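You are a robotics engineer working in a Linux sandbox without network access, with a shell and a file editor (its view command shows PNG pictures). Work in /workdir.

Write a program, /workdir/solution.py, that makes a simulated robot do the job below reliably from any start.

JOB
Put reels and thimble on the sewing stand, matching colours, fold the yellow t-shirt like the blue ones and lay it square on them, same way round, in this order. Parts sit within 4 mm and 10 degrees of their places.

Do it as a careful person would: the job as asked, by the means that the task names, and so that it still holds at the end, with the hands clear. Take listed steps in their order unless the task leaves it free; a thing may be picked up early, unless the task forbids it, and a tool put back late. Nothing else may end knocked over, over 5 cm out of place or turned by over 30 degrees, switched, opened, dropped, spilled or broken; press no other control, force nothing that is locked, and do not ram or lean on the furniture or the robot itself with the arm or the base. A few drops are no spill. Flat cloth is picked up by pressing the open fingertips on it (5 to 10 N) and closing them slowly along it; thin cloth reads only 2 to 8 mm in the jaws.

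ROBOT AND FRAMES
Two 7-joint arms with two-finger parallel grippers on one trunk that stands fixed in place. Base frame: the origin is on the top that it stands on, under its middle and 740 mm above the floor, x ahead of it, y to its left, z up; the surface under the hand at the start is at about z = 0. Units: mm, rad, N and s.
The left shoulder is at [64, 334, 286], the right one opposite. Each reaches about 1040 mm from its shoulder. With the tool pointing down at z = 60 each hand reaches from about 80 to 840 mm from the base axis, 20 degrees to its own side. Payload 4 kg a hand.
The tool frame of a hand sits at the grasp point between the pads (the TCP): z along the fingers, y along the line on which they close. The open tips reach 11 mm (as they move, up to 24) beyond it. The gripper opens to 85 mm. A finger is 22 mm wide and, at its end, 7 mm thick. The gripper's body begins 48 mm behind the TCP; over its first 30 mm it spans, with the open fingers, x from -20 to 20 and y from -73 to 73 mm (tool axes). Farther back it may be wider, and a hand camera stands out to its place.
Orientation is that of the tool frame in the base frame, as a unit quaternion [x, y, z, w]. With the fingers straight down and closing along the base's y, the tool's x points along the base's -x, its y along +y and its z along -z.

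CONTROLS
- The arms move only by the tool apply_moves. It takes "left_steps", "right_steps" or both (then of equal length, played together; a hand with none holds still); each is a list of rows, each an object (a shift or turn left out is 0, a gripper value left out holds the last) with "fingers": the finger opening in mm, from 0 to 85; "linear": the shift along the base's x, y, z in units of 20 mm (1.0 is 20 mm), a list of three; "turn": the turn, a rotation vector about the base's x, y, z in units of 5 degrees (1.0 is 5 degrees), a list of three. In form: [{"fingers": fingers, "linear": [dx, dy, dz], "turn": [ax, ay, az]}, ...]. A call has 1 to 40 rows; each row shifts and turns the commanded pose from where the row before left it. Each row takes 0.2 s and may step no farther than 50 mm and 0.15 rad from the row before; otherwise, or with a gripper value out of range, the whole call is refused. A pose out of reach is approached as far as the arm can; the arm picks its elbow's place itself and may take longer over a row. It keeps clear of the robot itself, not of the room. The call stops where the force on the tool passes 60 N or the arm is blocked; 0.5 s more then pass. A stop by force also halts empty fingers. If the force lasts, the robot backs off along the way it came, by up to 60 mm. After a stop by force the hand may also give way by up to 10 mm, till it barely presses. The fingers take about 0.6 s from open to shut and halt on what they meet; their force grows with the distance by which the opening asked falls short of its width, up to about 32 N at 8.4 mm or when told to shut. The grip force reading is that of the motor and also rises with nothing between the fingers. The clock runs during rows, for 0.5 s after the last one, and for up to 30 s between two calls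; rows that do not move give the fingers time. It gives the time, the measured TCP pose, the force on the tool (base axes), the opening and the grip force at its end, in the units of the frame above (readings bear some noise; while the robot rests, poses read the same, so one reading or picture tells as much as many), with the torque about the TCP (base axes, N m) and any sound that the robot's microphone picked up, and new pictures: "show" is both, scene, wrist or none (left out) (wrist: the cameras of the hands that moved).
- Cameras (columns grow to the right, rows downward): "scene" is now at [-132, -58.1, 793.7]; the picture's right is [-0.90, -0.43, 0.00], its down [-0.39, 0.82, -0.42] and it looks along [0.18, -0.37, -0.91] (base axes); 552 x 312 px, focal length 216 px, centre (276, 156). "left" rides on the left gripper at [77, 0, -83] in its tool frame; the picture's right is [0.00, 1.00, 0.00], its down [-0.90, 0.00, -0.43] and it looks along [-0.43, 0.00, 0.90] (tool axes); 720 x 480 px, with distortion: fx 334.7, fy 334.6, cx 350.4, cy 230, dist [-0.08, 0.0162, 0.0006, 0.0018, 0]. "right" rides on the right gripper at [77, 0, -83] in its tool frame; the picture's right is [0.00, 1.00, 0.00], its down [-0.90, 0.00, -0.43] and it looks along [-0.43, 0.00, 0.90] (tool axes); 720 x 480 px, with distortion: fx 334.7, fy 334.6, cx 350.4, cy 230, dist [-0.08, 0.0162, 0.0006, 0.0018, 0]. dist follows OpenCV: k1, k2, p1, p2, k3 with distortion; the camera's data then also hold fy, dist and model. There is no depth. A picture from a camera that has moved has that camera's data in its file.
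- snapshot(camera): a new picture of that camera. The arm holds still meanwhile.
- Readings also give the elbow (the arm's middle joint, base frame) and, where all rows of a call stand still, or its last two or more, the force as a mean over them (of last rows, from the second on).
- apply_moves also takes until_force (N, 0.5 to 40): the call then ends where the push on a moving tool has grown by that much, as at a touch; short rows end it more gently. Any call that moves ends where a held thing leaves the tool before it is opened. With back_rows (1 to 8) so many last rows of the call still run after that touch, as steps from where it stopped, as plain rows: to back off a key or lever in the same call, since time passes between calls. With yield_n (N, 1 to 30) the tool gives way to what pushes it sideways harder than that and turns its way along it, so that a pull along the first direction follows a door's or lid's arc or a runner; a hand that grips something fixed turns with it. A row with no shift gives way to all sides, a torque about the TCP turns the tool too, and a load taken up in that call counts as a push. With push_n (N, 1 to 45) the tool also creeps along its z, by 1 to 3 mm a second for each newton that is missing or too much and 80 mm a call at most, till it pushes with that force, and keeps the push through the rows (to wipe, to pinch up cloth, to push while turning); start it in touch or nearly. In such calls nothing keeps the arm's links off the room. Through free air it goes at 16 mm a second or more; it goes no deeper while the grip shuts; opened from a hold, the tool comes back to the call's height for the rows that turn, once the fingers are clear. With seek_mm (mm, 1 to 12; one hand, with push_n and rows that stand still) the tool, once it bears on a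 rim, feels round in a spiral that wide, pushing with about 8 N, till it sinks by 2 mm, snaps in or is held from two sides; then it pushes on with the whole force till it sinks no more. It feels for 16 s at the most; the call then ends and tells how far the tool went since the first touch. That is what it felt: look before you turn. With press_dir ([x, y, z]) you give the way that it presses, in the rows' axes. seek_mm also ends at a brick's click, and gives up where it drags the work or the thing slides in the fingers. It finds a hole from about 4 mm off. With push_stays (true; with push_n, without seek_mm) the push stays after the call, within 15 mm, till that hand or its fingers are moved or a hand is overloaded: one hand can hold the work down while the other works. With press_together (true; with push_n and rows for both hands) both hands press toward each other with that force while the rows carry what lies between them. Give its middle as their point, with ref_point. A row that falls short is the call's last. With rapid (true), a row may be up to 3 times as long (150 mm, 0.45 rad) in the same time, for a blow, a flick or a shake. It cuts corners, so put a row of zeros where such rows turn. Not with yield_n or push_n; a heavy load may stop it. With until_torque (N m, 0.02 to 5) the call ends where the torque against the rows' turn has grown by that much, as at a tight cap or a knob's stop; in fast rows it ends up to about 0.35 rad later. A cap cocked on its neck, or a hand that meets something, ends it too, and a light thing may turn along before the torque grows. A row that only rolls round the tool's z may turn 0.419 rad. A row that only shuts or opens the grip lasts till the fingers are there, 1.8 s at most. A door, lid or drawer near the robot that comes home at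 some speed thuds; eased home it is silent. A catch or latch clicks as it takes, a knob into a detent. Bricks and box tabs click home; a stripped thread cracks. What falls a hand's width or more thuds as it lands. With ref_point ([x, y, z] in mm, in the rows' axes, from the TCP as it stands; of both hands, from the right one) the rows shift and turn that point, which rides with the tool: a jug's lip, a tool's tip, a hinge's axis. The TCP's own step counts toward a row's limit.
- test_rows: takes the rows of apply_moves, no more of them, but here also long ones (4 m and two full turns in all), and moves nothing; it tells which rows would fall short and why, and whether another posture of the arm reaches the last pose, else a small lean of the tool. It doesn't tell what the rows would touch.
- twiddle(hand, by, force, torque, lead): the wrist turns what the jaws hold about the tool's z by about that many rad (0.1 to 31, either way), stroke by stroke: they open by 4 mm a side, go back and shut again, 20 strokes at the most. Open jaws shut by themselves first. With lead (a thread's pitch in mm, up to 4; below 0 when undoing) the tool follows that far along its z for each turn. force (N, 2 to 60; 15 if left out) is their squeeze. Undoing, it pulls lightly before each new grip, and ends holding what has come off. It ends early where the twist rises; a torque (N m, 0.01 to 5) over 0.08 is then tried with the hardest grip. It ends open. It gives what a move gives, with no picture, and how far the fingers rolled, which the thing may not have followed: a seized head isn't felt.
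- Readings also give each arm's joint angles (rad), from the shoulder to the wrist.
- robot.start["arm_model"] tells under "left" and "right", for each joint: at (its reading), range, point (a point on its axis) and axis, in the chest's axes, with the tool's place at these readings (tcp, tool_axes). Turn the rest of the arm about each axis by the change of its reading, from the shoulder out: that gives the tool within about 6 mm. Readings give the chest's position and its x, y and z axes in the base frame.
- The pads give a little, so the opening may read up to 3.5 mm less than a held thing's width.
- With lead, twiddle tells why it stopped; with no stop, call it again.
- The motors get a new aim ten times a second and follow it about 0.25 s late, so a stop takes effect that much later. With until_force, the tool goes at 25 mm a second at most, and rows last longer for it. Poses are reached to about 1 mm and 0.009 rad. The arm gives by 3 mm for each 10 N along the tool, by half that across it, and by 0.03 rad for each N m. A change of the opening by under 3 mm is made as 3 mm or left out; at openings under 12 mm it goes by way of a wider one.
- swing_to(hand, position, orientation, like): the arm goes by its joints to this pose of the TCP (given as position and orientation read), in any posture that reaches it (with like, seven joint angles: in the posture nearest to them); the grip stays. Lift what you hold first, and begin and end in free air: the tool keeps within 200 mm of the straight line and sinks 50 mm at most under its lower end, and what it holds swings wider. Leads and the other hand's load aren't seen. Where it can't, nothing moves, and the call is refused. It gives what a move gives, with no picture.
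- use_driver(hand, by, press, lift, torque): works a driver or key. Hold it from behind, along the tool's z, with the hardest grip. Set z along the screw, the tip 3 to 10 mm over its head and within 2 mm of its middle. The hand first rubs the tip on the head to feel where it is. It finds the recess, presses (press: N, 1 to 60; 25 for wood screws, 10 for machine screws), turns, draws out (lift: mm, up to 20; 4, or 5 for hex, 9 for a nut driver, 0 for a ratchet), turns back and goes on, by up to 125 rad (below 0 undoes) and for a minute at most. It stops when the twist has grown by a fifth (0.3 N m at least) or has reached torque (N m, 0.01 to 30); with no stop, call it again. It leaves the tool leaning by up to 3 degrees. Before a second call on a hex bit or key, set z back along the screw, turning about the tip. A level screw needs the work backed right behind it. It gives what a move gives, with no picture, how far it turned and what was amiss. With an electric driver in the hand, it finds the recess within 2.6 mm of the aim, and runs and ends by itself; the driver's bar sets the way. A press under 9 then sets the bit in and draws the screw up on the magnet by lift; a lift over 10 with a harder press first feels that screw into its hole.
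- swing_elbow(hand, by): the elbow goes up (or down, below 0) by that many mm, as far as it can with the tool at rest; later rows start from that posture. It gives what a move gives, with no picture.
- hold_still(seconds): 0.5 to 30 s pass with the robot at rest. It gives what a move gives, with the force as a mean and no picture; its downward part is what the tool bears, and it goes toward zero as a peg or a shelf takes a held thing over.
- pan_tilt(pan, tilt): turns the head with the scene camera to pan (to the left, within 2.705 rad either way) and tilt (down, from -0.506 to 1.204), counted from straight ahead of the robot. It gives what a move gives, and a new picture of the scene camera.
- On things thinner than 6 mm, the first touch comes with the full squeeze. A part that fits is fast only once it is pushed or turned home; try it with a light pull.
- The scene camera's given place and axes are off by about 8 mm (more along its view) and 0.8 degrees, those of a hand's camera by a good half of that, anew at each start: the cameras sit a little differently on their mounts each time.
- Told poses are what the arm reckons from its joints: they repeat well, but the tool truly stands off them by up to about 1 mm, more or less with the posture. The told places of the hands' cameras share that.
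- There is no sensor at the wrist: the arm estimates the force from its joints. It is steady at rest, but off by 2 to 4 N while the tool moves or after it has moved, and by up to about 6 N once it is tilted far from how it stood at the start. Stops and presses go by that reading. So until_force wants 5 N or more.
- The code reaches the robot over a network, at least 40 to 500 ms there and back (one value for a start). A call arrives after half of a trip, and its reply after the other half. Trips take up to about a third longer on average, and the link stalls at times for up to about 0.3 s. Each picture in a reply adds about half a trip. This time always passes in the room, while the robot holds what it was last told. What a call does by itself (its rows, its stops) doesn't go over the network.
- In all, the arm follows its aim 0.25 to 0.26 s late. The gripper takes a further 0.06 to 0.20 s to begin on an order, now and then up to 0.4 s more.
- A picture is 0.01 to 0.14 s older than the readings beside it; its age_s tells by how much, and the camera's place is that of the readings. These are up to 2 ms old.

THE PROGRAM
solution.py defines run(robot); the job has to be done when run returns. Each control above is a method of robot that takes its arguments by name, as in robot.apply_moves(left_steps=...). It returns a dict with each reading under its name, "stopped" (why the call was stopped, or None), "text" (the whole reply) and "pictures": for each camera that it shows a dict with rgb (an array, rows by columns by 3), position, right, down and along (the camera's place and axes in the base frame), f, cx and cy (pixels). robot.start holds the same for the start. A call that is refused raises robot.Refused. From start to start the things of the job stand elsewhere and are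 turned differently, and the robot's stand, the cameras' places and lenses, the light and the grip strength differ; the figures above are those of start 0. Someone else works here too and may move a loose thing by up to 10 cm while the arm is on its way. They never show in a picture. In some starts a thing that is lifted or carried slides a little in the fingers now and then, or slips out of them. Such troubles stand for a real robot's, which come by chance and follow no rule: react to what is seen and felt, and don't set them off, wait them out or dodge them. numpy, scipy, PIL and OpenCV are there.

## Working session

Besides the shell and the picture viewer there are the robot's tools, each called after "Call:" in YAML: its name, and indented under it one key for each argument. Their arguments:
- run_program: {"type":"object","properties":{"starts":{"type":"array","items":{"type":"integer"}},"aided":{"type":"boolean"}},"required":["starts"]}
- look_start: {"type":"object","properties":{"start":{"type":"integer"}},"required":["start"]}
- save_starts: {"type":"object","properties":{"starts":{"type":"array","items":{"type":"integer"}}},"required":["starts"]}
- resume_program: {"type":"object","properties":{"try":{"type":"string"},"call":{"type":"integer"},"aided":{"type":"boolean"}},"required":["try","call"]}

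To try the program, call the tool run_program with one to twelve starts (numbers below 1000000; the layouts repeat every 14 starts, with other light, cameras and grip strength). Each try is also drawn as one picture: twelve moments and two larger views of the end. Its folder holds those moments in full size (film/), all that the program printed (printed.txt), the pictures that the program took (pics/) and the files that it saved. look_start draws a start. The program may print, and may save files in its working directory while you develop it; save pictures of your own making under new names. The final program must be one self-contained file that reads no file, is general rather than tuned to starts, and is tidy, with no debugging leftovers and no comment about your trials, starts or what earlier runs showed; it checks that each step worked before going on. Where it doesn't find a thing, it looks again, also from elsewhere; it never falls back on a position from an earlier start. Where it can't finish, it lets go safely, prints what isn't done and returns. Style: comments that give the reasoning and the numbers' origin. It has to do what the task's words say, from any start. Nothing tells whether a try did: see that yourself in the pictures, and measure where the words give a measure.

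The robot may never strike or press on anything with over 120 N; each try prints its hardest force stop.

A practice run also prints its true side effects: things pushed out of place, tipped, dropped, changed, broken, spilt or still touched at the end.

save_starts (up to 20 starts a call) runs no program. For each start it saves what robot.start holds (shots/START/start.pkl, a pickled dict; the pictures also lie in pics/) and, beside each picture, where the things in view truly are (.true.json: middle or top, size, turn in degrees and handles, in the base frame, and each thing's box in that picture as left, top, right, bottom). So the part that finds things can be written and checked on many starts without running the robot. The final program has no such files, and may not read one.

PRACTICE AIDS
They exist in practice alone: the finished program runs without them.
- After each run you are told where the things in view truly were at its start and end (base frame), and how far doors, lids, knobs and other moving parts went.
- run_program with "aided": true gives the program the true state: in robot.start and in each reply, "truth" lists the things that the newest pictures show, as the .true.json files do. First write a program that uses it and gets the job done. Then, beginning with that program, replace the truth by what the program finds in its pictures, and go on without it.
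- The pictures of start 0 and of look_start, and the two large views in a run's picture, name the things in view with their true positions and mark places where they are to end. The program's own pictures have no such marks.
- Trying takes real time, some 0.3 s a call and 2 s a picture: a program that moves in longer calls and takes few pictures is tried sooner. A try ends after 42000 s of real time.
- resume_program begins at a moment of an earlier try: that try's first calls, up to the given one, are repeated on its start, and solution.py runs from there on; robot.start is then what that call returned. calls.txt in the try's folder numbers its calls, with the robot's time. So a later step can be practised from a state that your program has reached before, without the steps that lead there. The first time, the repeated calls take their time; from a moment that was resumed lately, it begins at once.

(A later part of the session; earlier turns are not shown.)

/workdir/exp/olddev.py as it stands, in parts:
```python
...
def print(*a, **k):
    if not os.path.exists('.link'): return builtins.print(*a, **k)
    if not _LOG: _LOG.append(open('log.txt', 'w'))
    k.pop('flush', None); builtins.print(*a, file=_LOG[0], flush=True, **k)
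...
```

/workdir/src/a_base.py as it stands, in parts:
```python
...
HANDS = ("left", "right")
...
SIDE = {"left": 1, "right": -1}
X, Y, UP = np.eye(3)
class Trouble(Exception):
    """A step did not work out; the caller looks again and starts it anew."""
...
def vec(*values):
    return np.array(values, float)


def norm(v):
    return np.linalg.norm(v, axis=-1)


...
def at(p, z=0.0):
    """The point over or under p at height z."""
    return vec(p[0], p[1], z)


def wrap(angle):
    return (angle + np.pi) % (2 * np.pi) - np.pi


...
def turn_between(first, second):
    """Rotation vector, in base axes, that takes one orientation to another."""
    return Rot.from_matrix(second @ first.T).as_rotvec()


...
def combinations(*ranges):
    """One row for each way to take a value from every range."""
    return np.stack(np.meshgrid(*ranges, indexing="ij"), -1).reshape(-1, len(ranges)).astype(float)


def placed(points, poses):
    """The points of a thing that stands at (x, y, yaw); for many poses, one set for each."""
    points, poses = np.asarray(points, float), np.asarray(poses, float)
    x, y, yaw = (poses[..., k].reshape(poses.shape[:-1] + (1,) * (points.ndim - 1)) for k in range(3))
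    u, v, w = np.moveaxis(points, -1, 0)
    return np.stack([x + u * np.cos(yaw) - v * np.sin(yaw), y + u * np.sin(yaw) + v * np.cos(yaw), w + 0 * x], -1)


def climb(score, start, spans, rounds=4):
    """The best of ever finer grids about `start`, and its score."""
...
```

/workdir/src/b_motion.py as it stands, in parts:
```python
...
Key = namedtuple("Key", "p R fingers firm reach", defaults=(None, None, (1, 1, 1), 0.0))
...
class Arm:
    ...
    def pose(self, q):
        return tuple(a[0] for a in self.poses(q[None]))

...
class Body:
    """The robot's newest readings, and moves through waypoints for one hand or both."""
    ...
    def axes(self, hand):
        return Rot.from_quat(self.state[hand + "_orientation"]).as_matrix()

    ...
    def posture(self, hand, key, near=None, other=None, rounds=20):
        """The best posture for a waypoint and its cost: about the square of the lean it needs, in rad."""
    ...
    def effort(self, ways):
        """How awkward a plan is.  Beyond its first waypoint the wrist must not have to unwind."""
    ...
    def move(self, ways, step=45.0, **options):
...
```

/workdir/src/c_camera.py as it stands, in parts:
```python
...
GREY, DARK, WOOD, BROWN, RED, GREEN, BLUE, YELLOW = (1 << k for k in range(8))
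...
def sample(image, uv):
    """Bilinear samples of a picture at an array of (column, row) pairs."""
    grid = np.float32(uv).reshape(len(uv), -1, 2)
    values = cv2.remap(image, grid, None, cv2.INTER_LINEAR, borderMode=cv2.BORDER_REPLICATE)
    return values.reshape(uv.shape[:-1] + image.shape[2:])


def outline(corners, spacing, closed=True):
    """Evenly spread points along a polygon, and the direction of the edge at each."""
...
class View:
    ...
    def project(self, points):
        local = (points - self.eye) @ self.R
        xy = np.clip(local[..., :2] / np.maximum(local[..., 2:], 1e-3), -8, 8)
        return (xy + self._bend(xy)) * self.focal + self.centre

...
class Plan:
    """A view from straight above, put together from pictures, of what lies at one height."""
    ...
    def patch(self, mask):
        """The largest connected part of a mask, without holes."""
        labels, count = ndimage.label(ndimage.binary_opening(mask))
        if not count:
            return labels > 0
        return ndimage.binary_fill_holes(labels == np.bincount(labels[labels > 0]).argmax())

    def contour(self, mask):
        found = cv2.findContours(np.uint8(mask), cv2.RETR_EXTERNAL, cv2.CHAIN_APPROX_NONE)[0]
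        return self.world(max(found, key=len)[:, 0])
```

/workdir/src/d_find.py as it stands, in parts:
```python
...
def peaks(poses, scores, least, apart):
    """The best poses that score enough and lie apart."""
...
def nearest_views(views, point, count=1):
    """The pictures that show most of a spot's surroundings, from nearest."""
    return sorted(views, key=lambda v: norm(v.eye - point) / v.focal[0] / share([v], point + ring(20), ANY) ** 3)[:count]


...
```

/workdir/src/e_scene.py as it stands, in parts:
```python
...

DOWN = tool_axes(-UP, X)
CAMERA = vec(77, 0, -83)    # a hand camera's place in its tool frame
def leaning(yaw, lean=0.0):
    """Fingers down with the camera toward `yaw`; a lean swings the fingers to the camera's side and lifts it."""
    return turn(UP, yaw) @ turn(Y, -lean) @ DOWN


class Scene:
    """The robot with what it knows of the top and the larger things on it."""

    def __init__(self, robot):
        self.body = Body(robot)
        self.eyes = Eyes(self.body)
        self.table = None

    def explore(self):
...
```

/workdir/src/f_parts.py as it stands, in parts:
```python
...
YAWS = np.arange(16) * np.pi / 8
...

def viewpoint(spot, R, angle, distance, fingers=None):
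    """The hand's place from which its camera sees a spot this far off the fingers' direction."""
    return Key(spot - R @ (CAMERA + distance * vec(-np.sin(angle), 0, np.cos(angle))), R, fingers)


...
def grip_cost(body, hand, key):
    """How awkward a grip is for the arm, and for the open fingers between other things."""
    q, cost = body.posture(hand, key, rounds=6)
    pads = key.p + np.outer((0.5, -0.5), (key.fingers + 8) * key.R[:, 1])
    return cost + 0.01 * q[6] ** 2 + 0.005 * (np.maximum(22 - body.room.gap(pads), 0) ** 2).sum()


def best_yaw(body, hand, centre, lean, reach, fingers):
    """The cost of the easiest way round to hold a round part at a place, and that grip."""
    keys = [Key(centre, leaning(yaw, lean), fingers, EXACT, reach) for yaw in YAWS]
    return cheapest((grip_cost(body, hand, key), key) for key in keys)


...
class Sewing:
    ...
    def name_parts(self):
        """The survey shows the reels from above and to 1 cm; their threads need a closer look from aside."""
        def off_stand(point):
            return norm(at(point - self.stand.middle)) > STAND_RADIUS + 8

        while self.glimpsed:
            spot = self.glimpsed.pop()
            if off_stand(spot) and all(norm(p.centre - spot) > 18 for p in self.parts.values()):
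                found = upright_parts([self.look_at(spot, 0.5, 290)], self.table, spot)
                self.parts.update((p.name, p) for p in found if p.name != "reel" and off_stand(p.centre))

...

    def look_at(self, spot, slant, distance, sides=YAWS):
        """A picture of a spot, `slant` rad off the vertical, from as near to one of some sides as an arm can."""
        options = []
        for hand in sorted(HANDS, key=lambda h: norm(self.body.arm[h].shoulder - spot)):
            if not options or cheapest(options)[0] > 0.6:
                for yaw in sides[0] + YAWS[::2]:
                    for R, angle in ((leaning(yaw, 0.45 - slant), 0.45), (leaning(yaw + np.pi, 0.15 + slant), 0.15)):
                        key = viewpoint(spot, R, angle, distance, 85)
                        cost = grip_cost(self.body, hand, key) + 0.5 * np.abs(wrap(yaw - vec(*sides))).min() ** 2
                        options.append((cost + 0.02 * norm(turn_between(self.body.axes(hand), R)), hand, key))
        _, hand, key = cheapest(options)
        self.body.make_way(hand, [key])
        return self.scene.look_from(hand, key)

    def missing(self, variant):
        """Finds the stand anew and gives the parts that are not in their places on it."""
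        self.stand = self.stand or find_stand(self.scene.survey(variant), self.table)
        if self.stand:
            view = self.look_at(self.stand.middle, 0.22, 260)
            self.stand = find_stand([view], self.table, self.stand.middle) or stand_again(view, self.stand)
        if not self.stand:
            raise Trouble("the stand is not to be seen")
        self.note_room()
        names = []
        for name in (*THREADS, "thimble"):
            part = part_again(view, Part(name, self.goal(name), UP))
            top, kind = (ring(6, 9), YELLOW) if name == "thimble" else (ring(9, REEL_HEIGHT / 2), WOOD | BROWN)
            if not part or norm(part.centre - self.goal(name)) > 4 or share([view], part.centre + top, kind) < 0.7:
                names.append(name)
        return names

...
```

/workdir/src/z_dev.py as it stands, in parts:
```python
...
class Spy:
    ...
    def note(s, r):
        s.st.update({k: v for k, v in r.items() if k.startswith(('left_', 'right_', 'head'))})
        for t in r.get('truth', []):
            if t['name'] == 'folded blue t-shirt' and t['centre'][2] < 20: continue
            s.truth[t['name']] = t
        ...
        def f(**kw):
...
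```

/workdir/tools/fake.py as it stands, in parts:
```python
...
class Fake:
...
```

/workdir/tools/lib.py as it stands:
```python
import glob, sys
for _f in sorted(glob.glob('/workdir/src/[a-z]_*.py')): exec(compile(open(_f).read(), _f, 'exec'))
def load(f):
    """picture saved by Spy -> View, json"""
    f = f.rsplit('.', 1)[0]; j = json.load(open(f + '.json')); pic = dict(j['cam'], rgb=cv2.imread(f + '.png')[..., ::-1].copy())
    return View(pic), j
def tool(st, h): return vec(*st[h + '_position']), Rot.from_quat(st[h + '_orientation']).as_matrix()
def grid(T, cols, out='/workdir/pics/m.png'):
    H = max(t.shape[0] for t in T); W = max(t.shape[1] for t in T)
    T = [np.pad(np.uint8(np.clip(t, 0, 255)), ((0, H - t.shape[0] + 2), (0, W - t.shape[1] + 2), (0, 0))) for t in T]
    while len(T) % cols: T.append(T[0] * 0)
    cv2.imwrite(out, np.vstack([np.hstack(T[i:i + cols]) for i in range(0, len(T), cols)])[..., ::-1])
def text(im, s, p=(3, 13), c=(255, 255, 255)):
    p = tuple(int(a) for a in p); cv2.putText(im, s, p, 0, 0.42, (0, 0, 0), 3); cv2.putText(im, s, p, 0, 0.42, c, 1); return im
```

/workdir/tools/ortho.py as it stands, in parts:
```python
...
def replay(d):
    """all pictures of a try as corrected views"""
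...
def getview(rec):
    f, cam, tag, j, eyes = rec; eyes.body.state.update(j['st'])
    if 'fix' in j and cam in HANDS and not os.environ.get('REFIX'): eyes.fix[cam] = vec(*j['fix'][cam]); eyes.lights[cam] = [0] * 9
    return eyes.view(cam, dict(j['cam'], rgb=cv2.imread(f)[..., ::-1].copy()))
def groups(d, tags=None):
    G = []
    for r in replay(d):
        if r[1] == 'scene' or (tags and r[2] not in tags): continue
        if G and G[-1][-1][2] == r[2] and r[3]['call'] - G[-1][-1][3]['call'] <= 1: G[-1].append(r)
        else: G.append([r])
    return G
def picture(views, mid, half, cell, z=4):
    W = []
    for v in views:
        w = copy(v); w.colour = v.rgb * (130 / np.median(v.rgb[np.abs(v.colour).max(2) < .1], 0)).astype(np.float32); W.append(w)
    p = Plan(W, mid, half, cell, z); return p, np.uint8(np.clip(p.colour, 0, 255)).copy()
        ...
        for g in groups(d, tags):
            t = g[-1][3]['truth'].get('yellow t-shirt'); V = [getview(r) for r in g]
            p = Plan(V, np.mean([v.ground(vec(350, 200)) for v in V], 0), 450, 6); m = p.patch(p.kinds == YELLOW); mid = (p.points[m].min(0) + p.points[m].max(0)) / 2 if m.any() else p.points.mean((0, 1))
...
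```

View /workdir/pics/m.png

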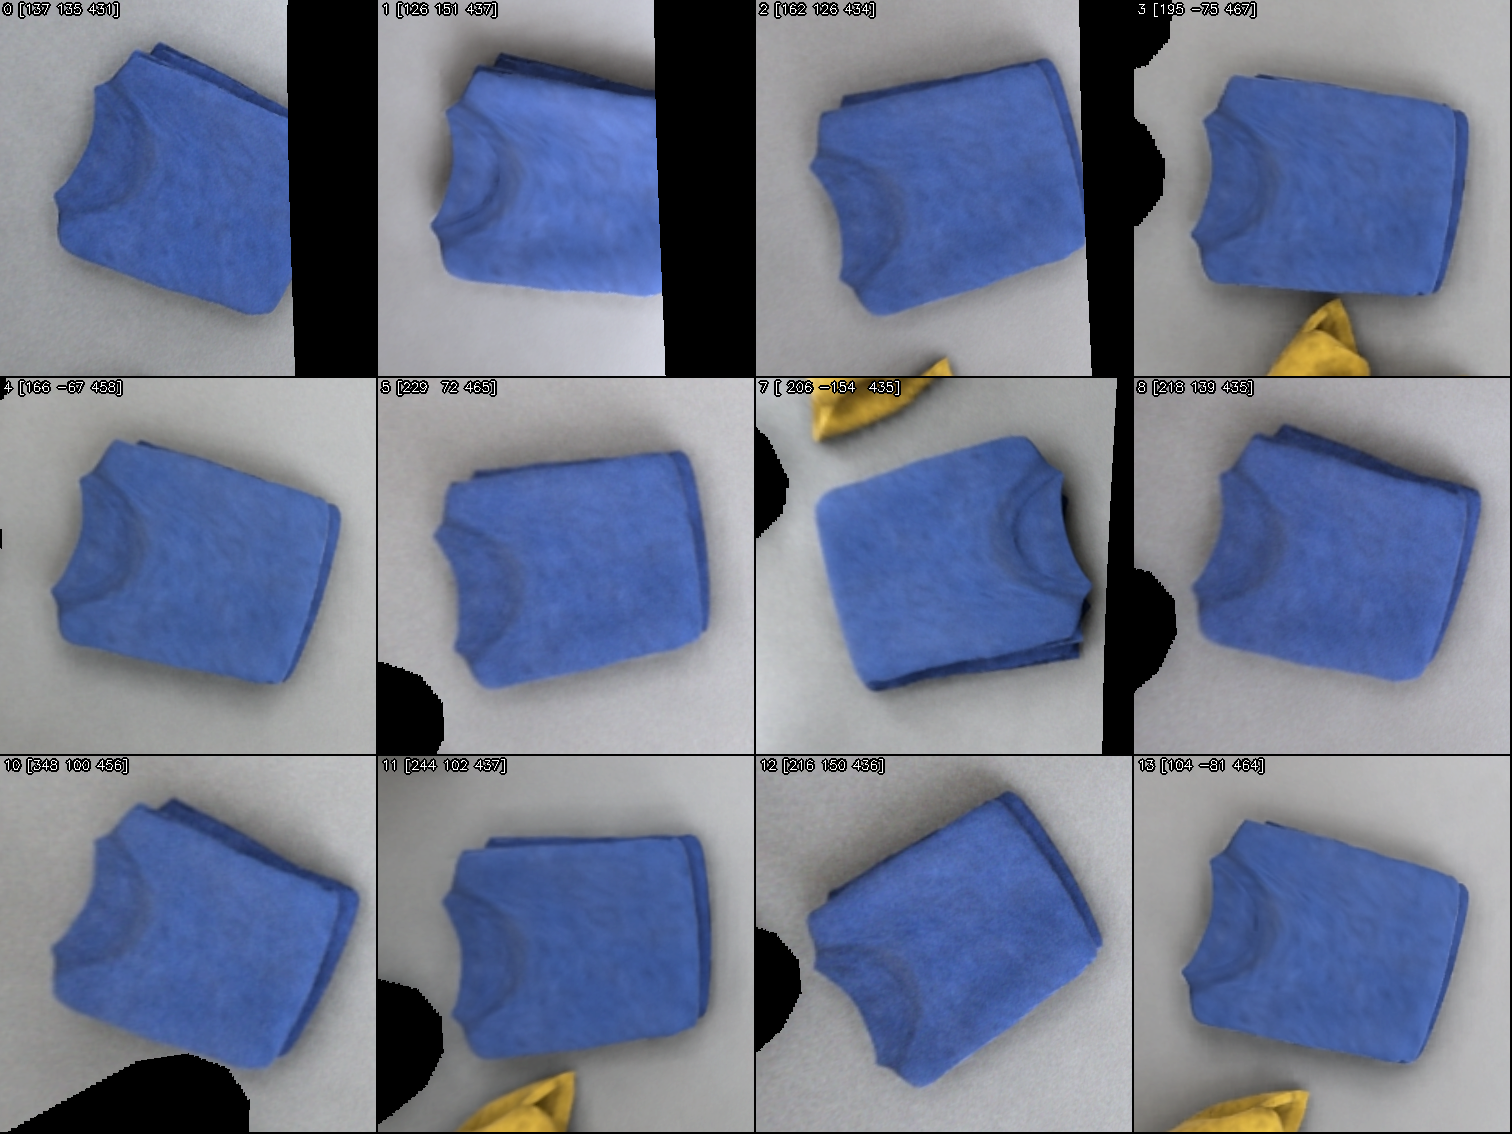

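```bash
cd /workdir && cat > src/g_outline.py <<'EOF'


# ---------------------------------------------------------------- seeing the shirts

# A shirt's frame has its origin at the back of the neck, x across and y toward the collar.
# One side of its outline, measured in pictures: neck, collar, shoulder, sleeve and cuff.
SHOULDER = np.array([(0, 2, 0), (30, 4, 0), (51, 11, 0), (60, 2, 0), (94, -16, 0), (150, -39, 0),
                     (200, -69, 0), (245, -99, 0), (205, -165, 0)], float)
SHIRT_LENGTH, SHIRT_HALF = 405.0, 155.0     # from the neck to the hem, and to the side seam
FOLD_LENGTH, FOLD_HALF = 218.0, 94.0        # the same for a folded blue shirt


def top_edge(left, right):
    """The outline from one shoulder to the other, as far out as these distances from the middle."""
    return np.vstack([SHOULDER[SHOULDER[:, 0] <= left][:0:-1] * (-1, 1, 1), SHOULDER[SHOULDER[:, 0] <= right]])


def on_shoulder(x, inside=0.0):
    return vec(x, np.interp(abs(x), *SHOULDER.T[:2]) - inside, 0)


def folded_edge(length, half):
    return np.array([(half, -25, 0), (half, -length, 0), (-half, -length, 0), (-half, -25, 0)])


COLLAR = top_edge(FOLD_HALF, FOLD_HALF)
FOLDED = np.vstack([COLLAR, folded_edge(FOLD_LENGTH, FOLD_HALF)])


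class Patch:
    """The largest piece of cloth of one colour, as it looks from above."""

    def __init__(self, views, middle, kind, z=4.0, half=400):
        self.views, self.plan = views, Plan(views, middle, half, z=z)
        mask = self.plan.patch(self.plan.kinds & kind > 0)
        self.points = self.plan.points[mask]
        self.area = len(self.points) * self.plan.cell ** 2
        if self.area < 4000:
            raise Trouble("a shirt is not to be seen")
        self.rim = self.plan.contour(mask)
        self.middle = (self.rim.min(0) + self.rim.max(0)) / 2
        cells = np.where(mask, ndimage.distance_transform_edt(mask) - 0.5, 0.5 - ndimage.distance_transform_edt(~mask))
        self.depths = np.float32(cells * self.plan.cell)

    def depth(self, points):
        """How far inside the outline points are."""
        return sample(self.depths, self.plan.cells(points))

    def fit(self, corners, poses, slack):
        """Which share of a clockwise edge lies within about `slack` mm of the outline, and runs along it."""
        points, along = outline(corners, 7, closed=False)
        inner, outer = (self.depth(placed(points + d * np.cross(along, UP), poses)) for d in (3, -3))
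        return (np.exp(-((inner + outer) / 2 / slack) ** 2) * np.clip((inner - outer) / 6, 0, 1) ** 2).mean(-1)

    def match(self, corners, slack):
        """The shirt's frame in which a part of its outline fits best, and how well."""
        poses = np.array([(*p[:2], yaw) for p in self.rim[::len(self.rim) // 300 + 1] for yaw in np.arange(0, 6.28, 0.08)])
        fits = [self.refit(corners, pose, slack) for pose in peaks(poses, self.fit(corners, poses, 2 * slack), 0.05, 25)[:4]]
        return max(fits, key=lambda fit: fit[1])

    def refit(self, corners, pose, slack):
        return climb(lambda poses: self.fit(corners, poses, slack), pose, (10, 10, 0.08))

    def neckline(self, pose):
        """How dark a line runs 22 to 58 mm under the neck: the front has its collar there, the back is plain."""
        points = placed(combinations(np.arange(-28, 29), np.arange(-64, -15), [self.plan.z]).reshape(57, -1, 3), pose)
        view, = nearest_views(self.views, points.mean((0, 1)))
        light = cv2.GaussianBlur(sample(view.colour, view.project(points))[..., 2], (0, 0), 0.6, sigmaY=3)
        valleys = np.minimum(light[:, :-10], light[:, 10:]) - light[:, 5:-5]
        return np.median(valleys.max(1))
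EOF
cat > /tmp/p.py <<'EOF'
__name__='x'; exec(open('/workdir/tools/ortho.py').read())
T = []
for d in sorted(glob.glob('/workdir/runs/010_start*'), key=lambda d: int(d.split('start')[1])):
    g = groups(d, ['diag'])[0]; V = [getview(r) for r in g]; t = g[-1][3]['truth']['yellow t-shirt']
    t0 = time.time(); P = Patch(V, vec(330, -290, 0), YELLOW)
    (pose, sc), E = max(((P.match(E, 6), E) for E in (top_edge(94, 245), top_edge(245, 94))), key=lambda f: f[0][1])
    p2, s2 = P.refit(COLLAR, pose, 3); p3, s3 = P.match(COLLAR, 3)
    print(d[-3:], round(sc, 2), round(s2, 2), 'err', (pose[:2] - t['neck'][:2]), (p2[:2] - t['neck'][:2]), 'collar only', round(s3, 2), (p3[:2] - t['neck'][:2]), 'neckline', round(P.neckline(p2), 3), round(time.time() - t0, 2))
    p, im = picture(V, P.middle, vec(230, 300), 1.8)
    cv2.polylines(im, [np.int32(p.cells(placed(E, pose)))], False, (255, 0, 0)); cv2.polylines(im, [np.int32(p.cells(placed(top_edge(150, 150), p2)))], False, (0, 255, 255))
    T.append(text(im[::-1].copy(), d[-3:]))
grid(T, 6)
W = pickle.load(open('/workdir/tools/worlds.pkl', 'rb'))
for s, w in sorted(W.items()):
    R = [r for r in replay(f'/workdir/runs/011_start{s}') if r[1] != 'scene']
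    c = at(np.mean(w['things']['pile'], 0), 42); V = [getview(r) for r in R]
    P = Patch(V, c, BLUE, 38, 200); pose, sc = P.match(FOLDED, 4); t = R[-1][3]['truth'].get('folded blue t-shirt')
    c = placed((0, -103.5, 0), pose); other = P.refit(FOLDED, vec(*placed((0, -207, 0), pose)[:2], pose[2] + np.pi), 4)[1]
    print(s, round(sc, 2), round(other, 2), round(P.neckline(pose), 3), c, round(np.degrees(pose[2])), t and (c[:2] - t['centre'][:2], round(np.degrees(wrap(pose[2] - np.radians(t['yaw']))), 1), t['size']))
    w['pile'] = pose
pickle.dump(W, open('/workdir/tools/worlds.pkl', 'wb'))
EOF
python3 /tmp/p.py
```

```text
rt6 0.79 0.62 err [3.  1.6] [2.5 2.8] collar only 0.63 [2.5 3.2] neckline 0.123 1.73
t20 0.74 0.73 err [4. 5.] [-0.2 -0.4] collar only 0.73 [ 0.  -0.3] neckline 0.02 1.56
t34 0.46 0.32 err [-101.9  291.7] [-102.3  296.7] collar only 0.47 [-112.    -4.4] neckline 0.038 1.86
t48 0.71 0.73 err [-0.8 -1.1] [-1.3 -3.8] collar only 0.73 [-1.3 -3.7] neckline 0.04 1.71
t62 0.69 0.48 err [-1.8  3.7] [-3.5  1.9] collar only 0.52 [45.5 85.2] neckline 0.097 1.22
t76 0.71 0.39 err [-1.2 -9.8] [-2.9 -7.6] collar only 0.55 [26.5 82.4] neckline 0.087 2.9
t90 0.67 0.47 err [9.9 4.8] [ 4.9 -0.2] collar only 0.55 [68.3 65.7] neckline 0.109 2.42
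104 0.68 0.6 err [-3.8  4.8] [-8.8 -0.7] collar only 0.6 [-8.7 -0.7] neckline 0.018 1.57
118 0.8 0.62 err [-1.8  1.2] [-1.8  2. ] collar only 0.62 [-2.3  2.9] neckline 0.02 1.63
132 0.71 0.69 err [-2.6  4.3] [-7.6 -0.1] collar only 0.69 [-7.6 -0. ] neckline 0.004 1.82
146 0.66 0.44 err [1.3 3. ] [1.3 5.7] collar only 0.51 [61.5 78.8] neckline 0.092 2.52
160 0.53 0.45 err [5.4 3.3] [1.6 2.2] collar only 0.47 [-150.2  209.5] neckline 0.034 1.87
0 0.4 0.36 0.02 [320.1  65.3   0. ] 71 (array([13.1,  1.3]), np.float64(1.6), [189.0, 229.0, 21.0])
1 0.48 0.46 0.058 [325.6  53.6   0. ] 85 (array([8.6, 6.6]), np.float64(3.4), [189.0, 229.0, 21.0])
2 0.5 0.46 0.011 [286.   70.2   0. ] 103 (array([4. , 1.2]), np.float64(-2.5), [189.0, 229.0, 21.0])
3 0.46 0.45 0.021 [239.1 -10.8   0. ] 85 (array([8.1, 7.2]), np.float64(1.3), [189.0, 229.0, 21.0])
4 0.42 0.41 0.02 [264.5 -17.    0. ] 78 (array([8.5, 5. ]), np.float64(3.5), [189.0, 229.0, 21.0])
5 0.5 0.43 0.017 [209.8 584.7   0. ] 100 (array([11.8,  5.7]), np.float64(1.0), [189.0, 229.0, 21.0])
7 0.36 0.33 0.148 [252.3 -81.8   0. ] 280 (array([10.3, -6.8]), np.float64(-3.5), [189.0, 229.0, 21.0])
8 0.4 0.37 0.014 [240.3  66.5   0. ] 78 (array([19.3,  0.5]), np.float64(2.2), [189.0, 229.0, 21.0])
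10 0.5 0.45 0.022 [ 81.  564.9   0. ] 71 None
11 0.45 0.43 0.016 [219.   95.3   0. ] 96 (array([19. ,  3.3]), np.float64(1.5), [189.0, 229.0, 21.0])
12 0.47 0.41 0.024 [234.3  45.8   0. ] 120 (array([12.3,  2.8]), np.float64(-2.8), [189.0, 229.0, 21.0])
13 0.36 0.35 0.023 [325.3   0.8   0. ] 259 (array([9.3, 3.8]), np.float64(-177.0), [189.0, 229.0, 21.0])
```

View /workdir/pics/m.png

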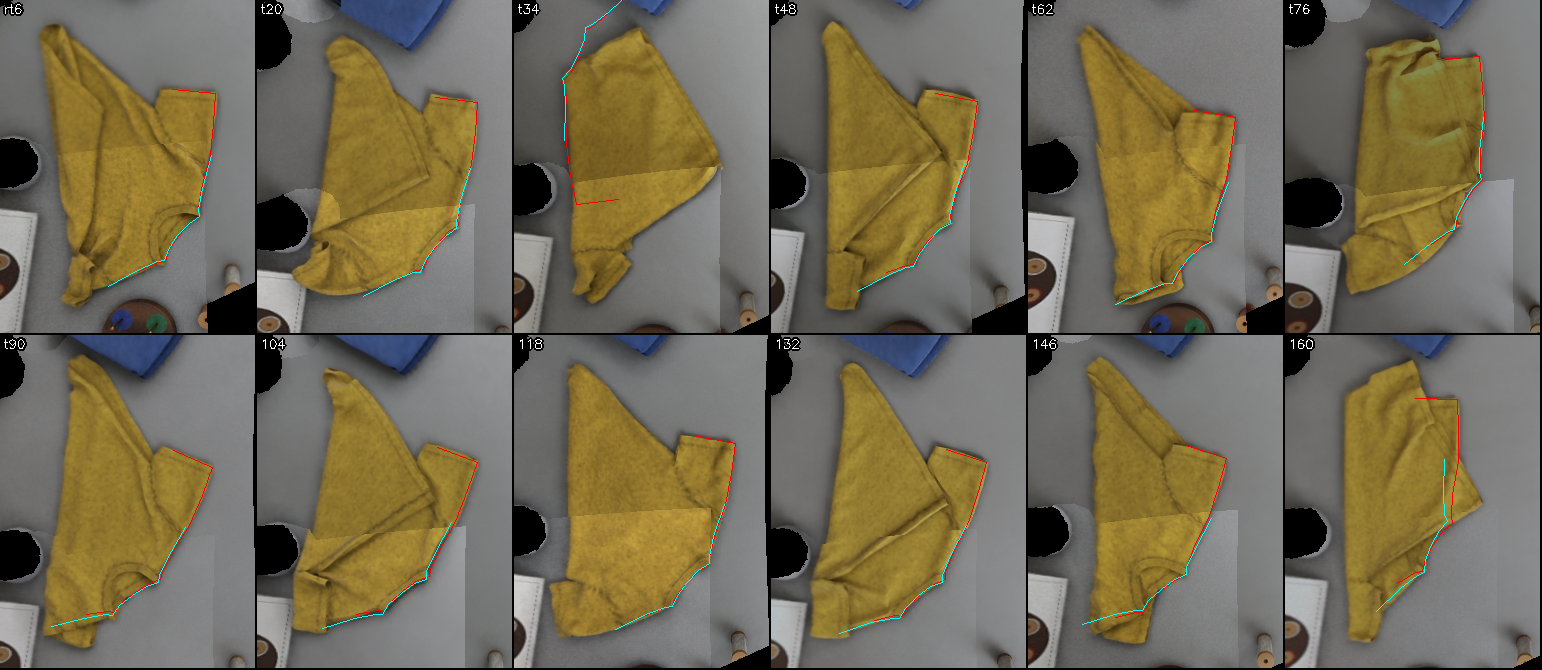

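```bash
cd /workdir && python3 - <<'EOF'
import re
f = open('src/f_parts.py').read(); e = open('src/e_scene.py').read()
def cut(s, a, b):
    i = s.index(a); j = s.index(b, i); return s[:i] + s[j:], s[i:j]
f, look = cut(f, '    def look_at(', '    def missing(')
f, funcs = cut(f, 'def viewpoint(', 'def best_yaw(')
f, yaws = cut(f, 'YAWS = ', 'LEANS = ')
f = f.replace('self.look_at(', 'self.scene.look_at(')
e = e.replace('DOWN = tool_axes', yaws + 'DOWN = tool_axes').replace('class Scene:', funcs + 'class Scene:')
e += '\n' + look.replace('self.scene.look_from', 'self.look_from').rstrip() + '\n'
e += '''
    def overlook(self, spot):
        """A picture from each hand; together they show at least 36 by 66 cm about a spot."""
        body, keys = self.body, {}
        for hand in HANDS:
            views = [viewpoint(at(spot) + SIDE[hand] * 140 * Y, leaning(-SIDE[hand] * yaw, 0.2), 0.2, 450, 85)
                     for yaw in YAWS[:9:2]]
            keys[hand] = min(views, key=lambda key: grip_cost(body, hand, key)
                             + 0.03 * norm(turn_between(body.axes(hand), key.R)))
        reply = body.move(keys, show="wrist")
        return [self.eyes.view(h, reply["pictures"][h]) for h in HANDS]
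'''
open('src/f_parts.py', 'w').write(f); open('src/e_scene.py', 'w').write(e)
EOF
cat > /tmp/t.py <<'EOF'
exec(open('/workdir/tools/lib.py').read()); exec(open('/workdir/tools/fake.py').read())
W = pickle.load(open('/workdir/tools/worlds.pkl', 'rb'))
b = Body(Fake(1)); b.room.things = W[1]['things']; print({k: len(v) for k, v in b.room.things.items()})
ways = {h: [Key(vec(x, -280 + SIDE[h] * 140, z), leaning(SIDE[h] * 1.57), None, (3, 1, 3), 17) for x, z in ((300, 10), (400, 430), (200, 30))] for h in HANDS}
t = time.time(); print(b.effort(ways), (time.time() - t) / 3)
t = time.time(); print(b.posture('left', ways['left'][1], rounds=6), (time.time() - t))
EOF
python3 /tmp/t.py
```

```text
{'leaflet': 27, 'pile': 30, 'shirt': 27, 'stand': 2}
0.7697655388181671 0.048012495040893555
(array([ 0.9,  0.7, -0. ,  0.4, -0.1,  1.9, -2.5]), np.float64(0.01878517161970898)) 0.0029435157775878906
```

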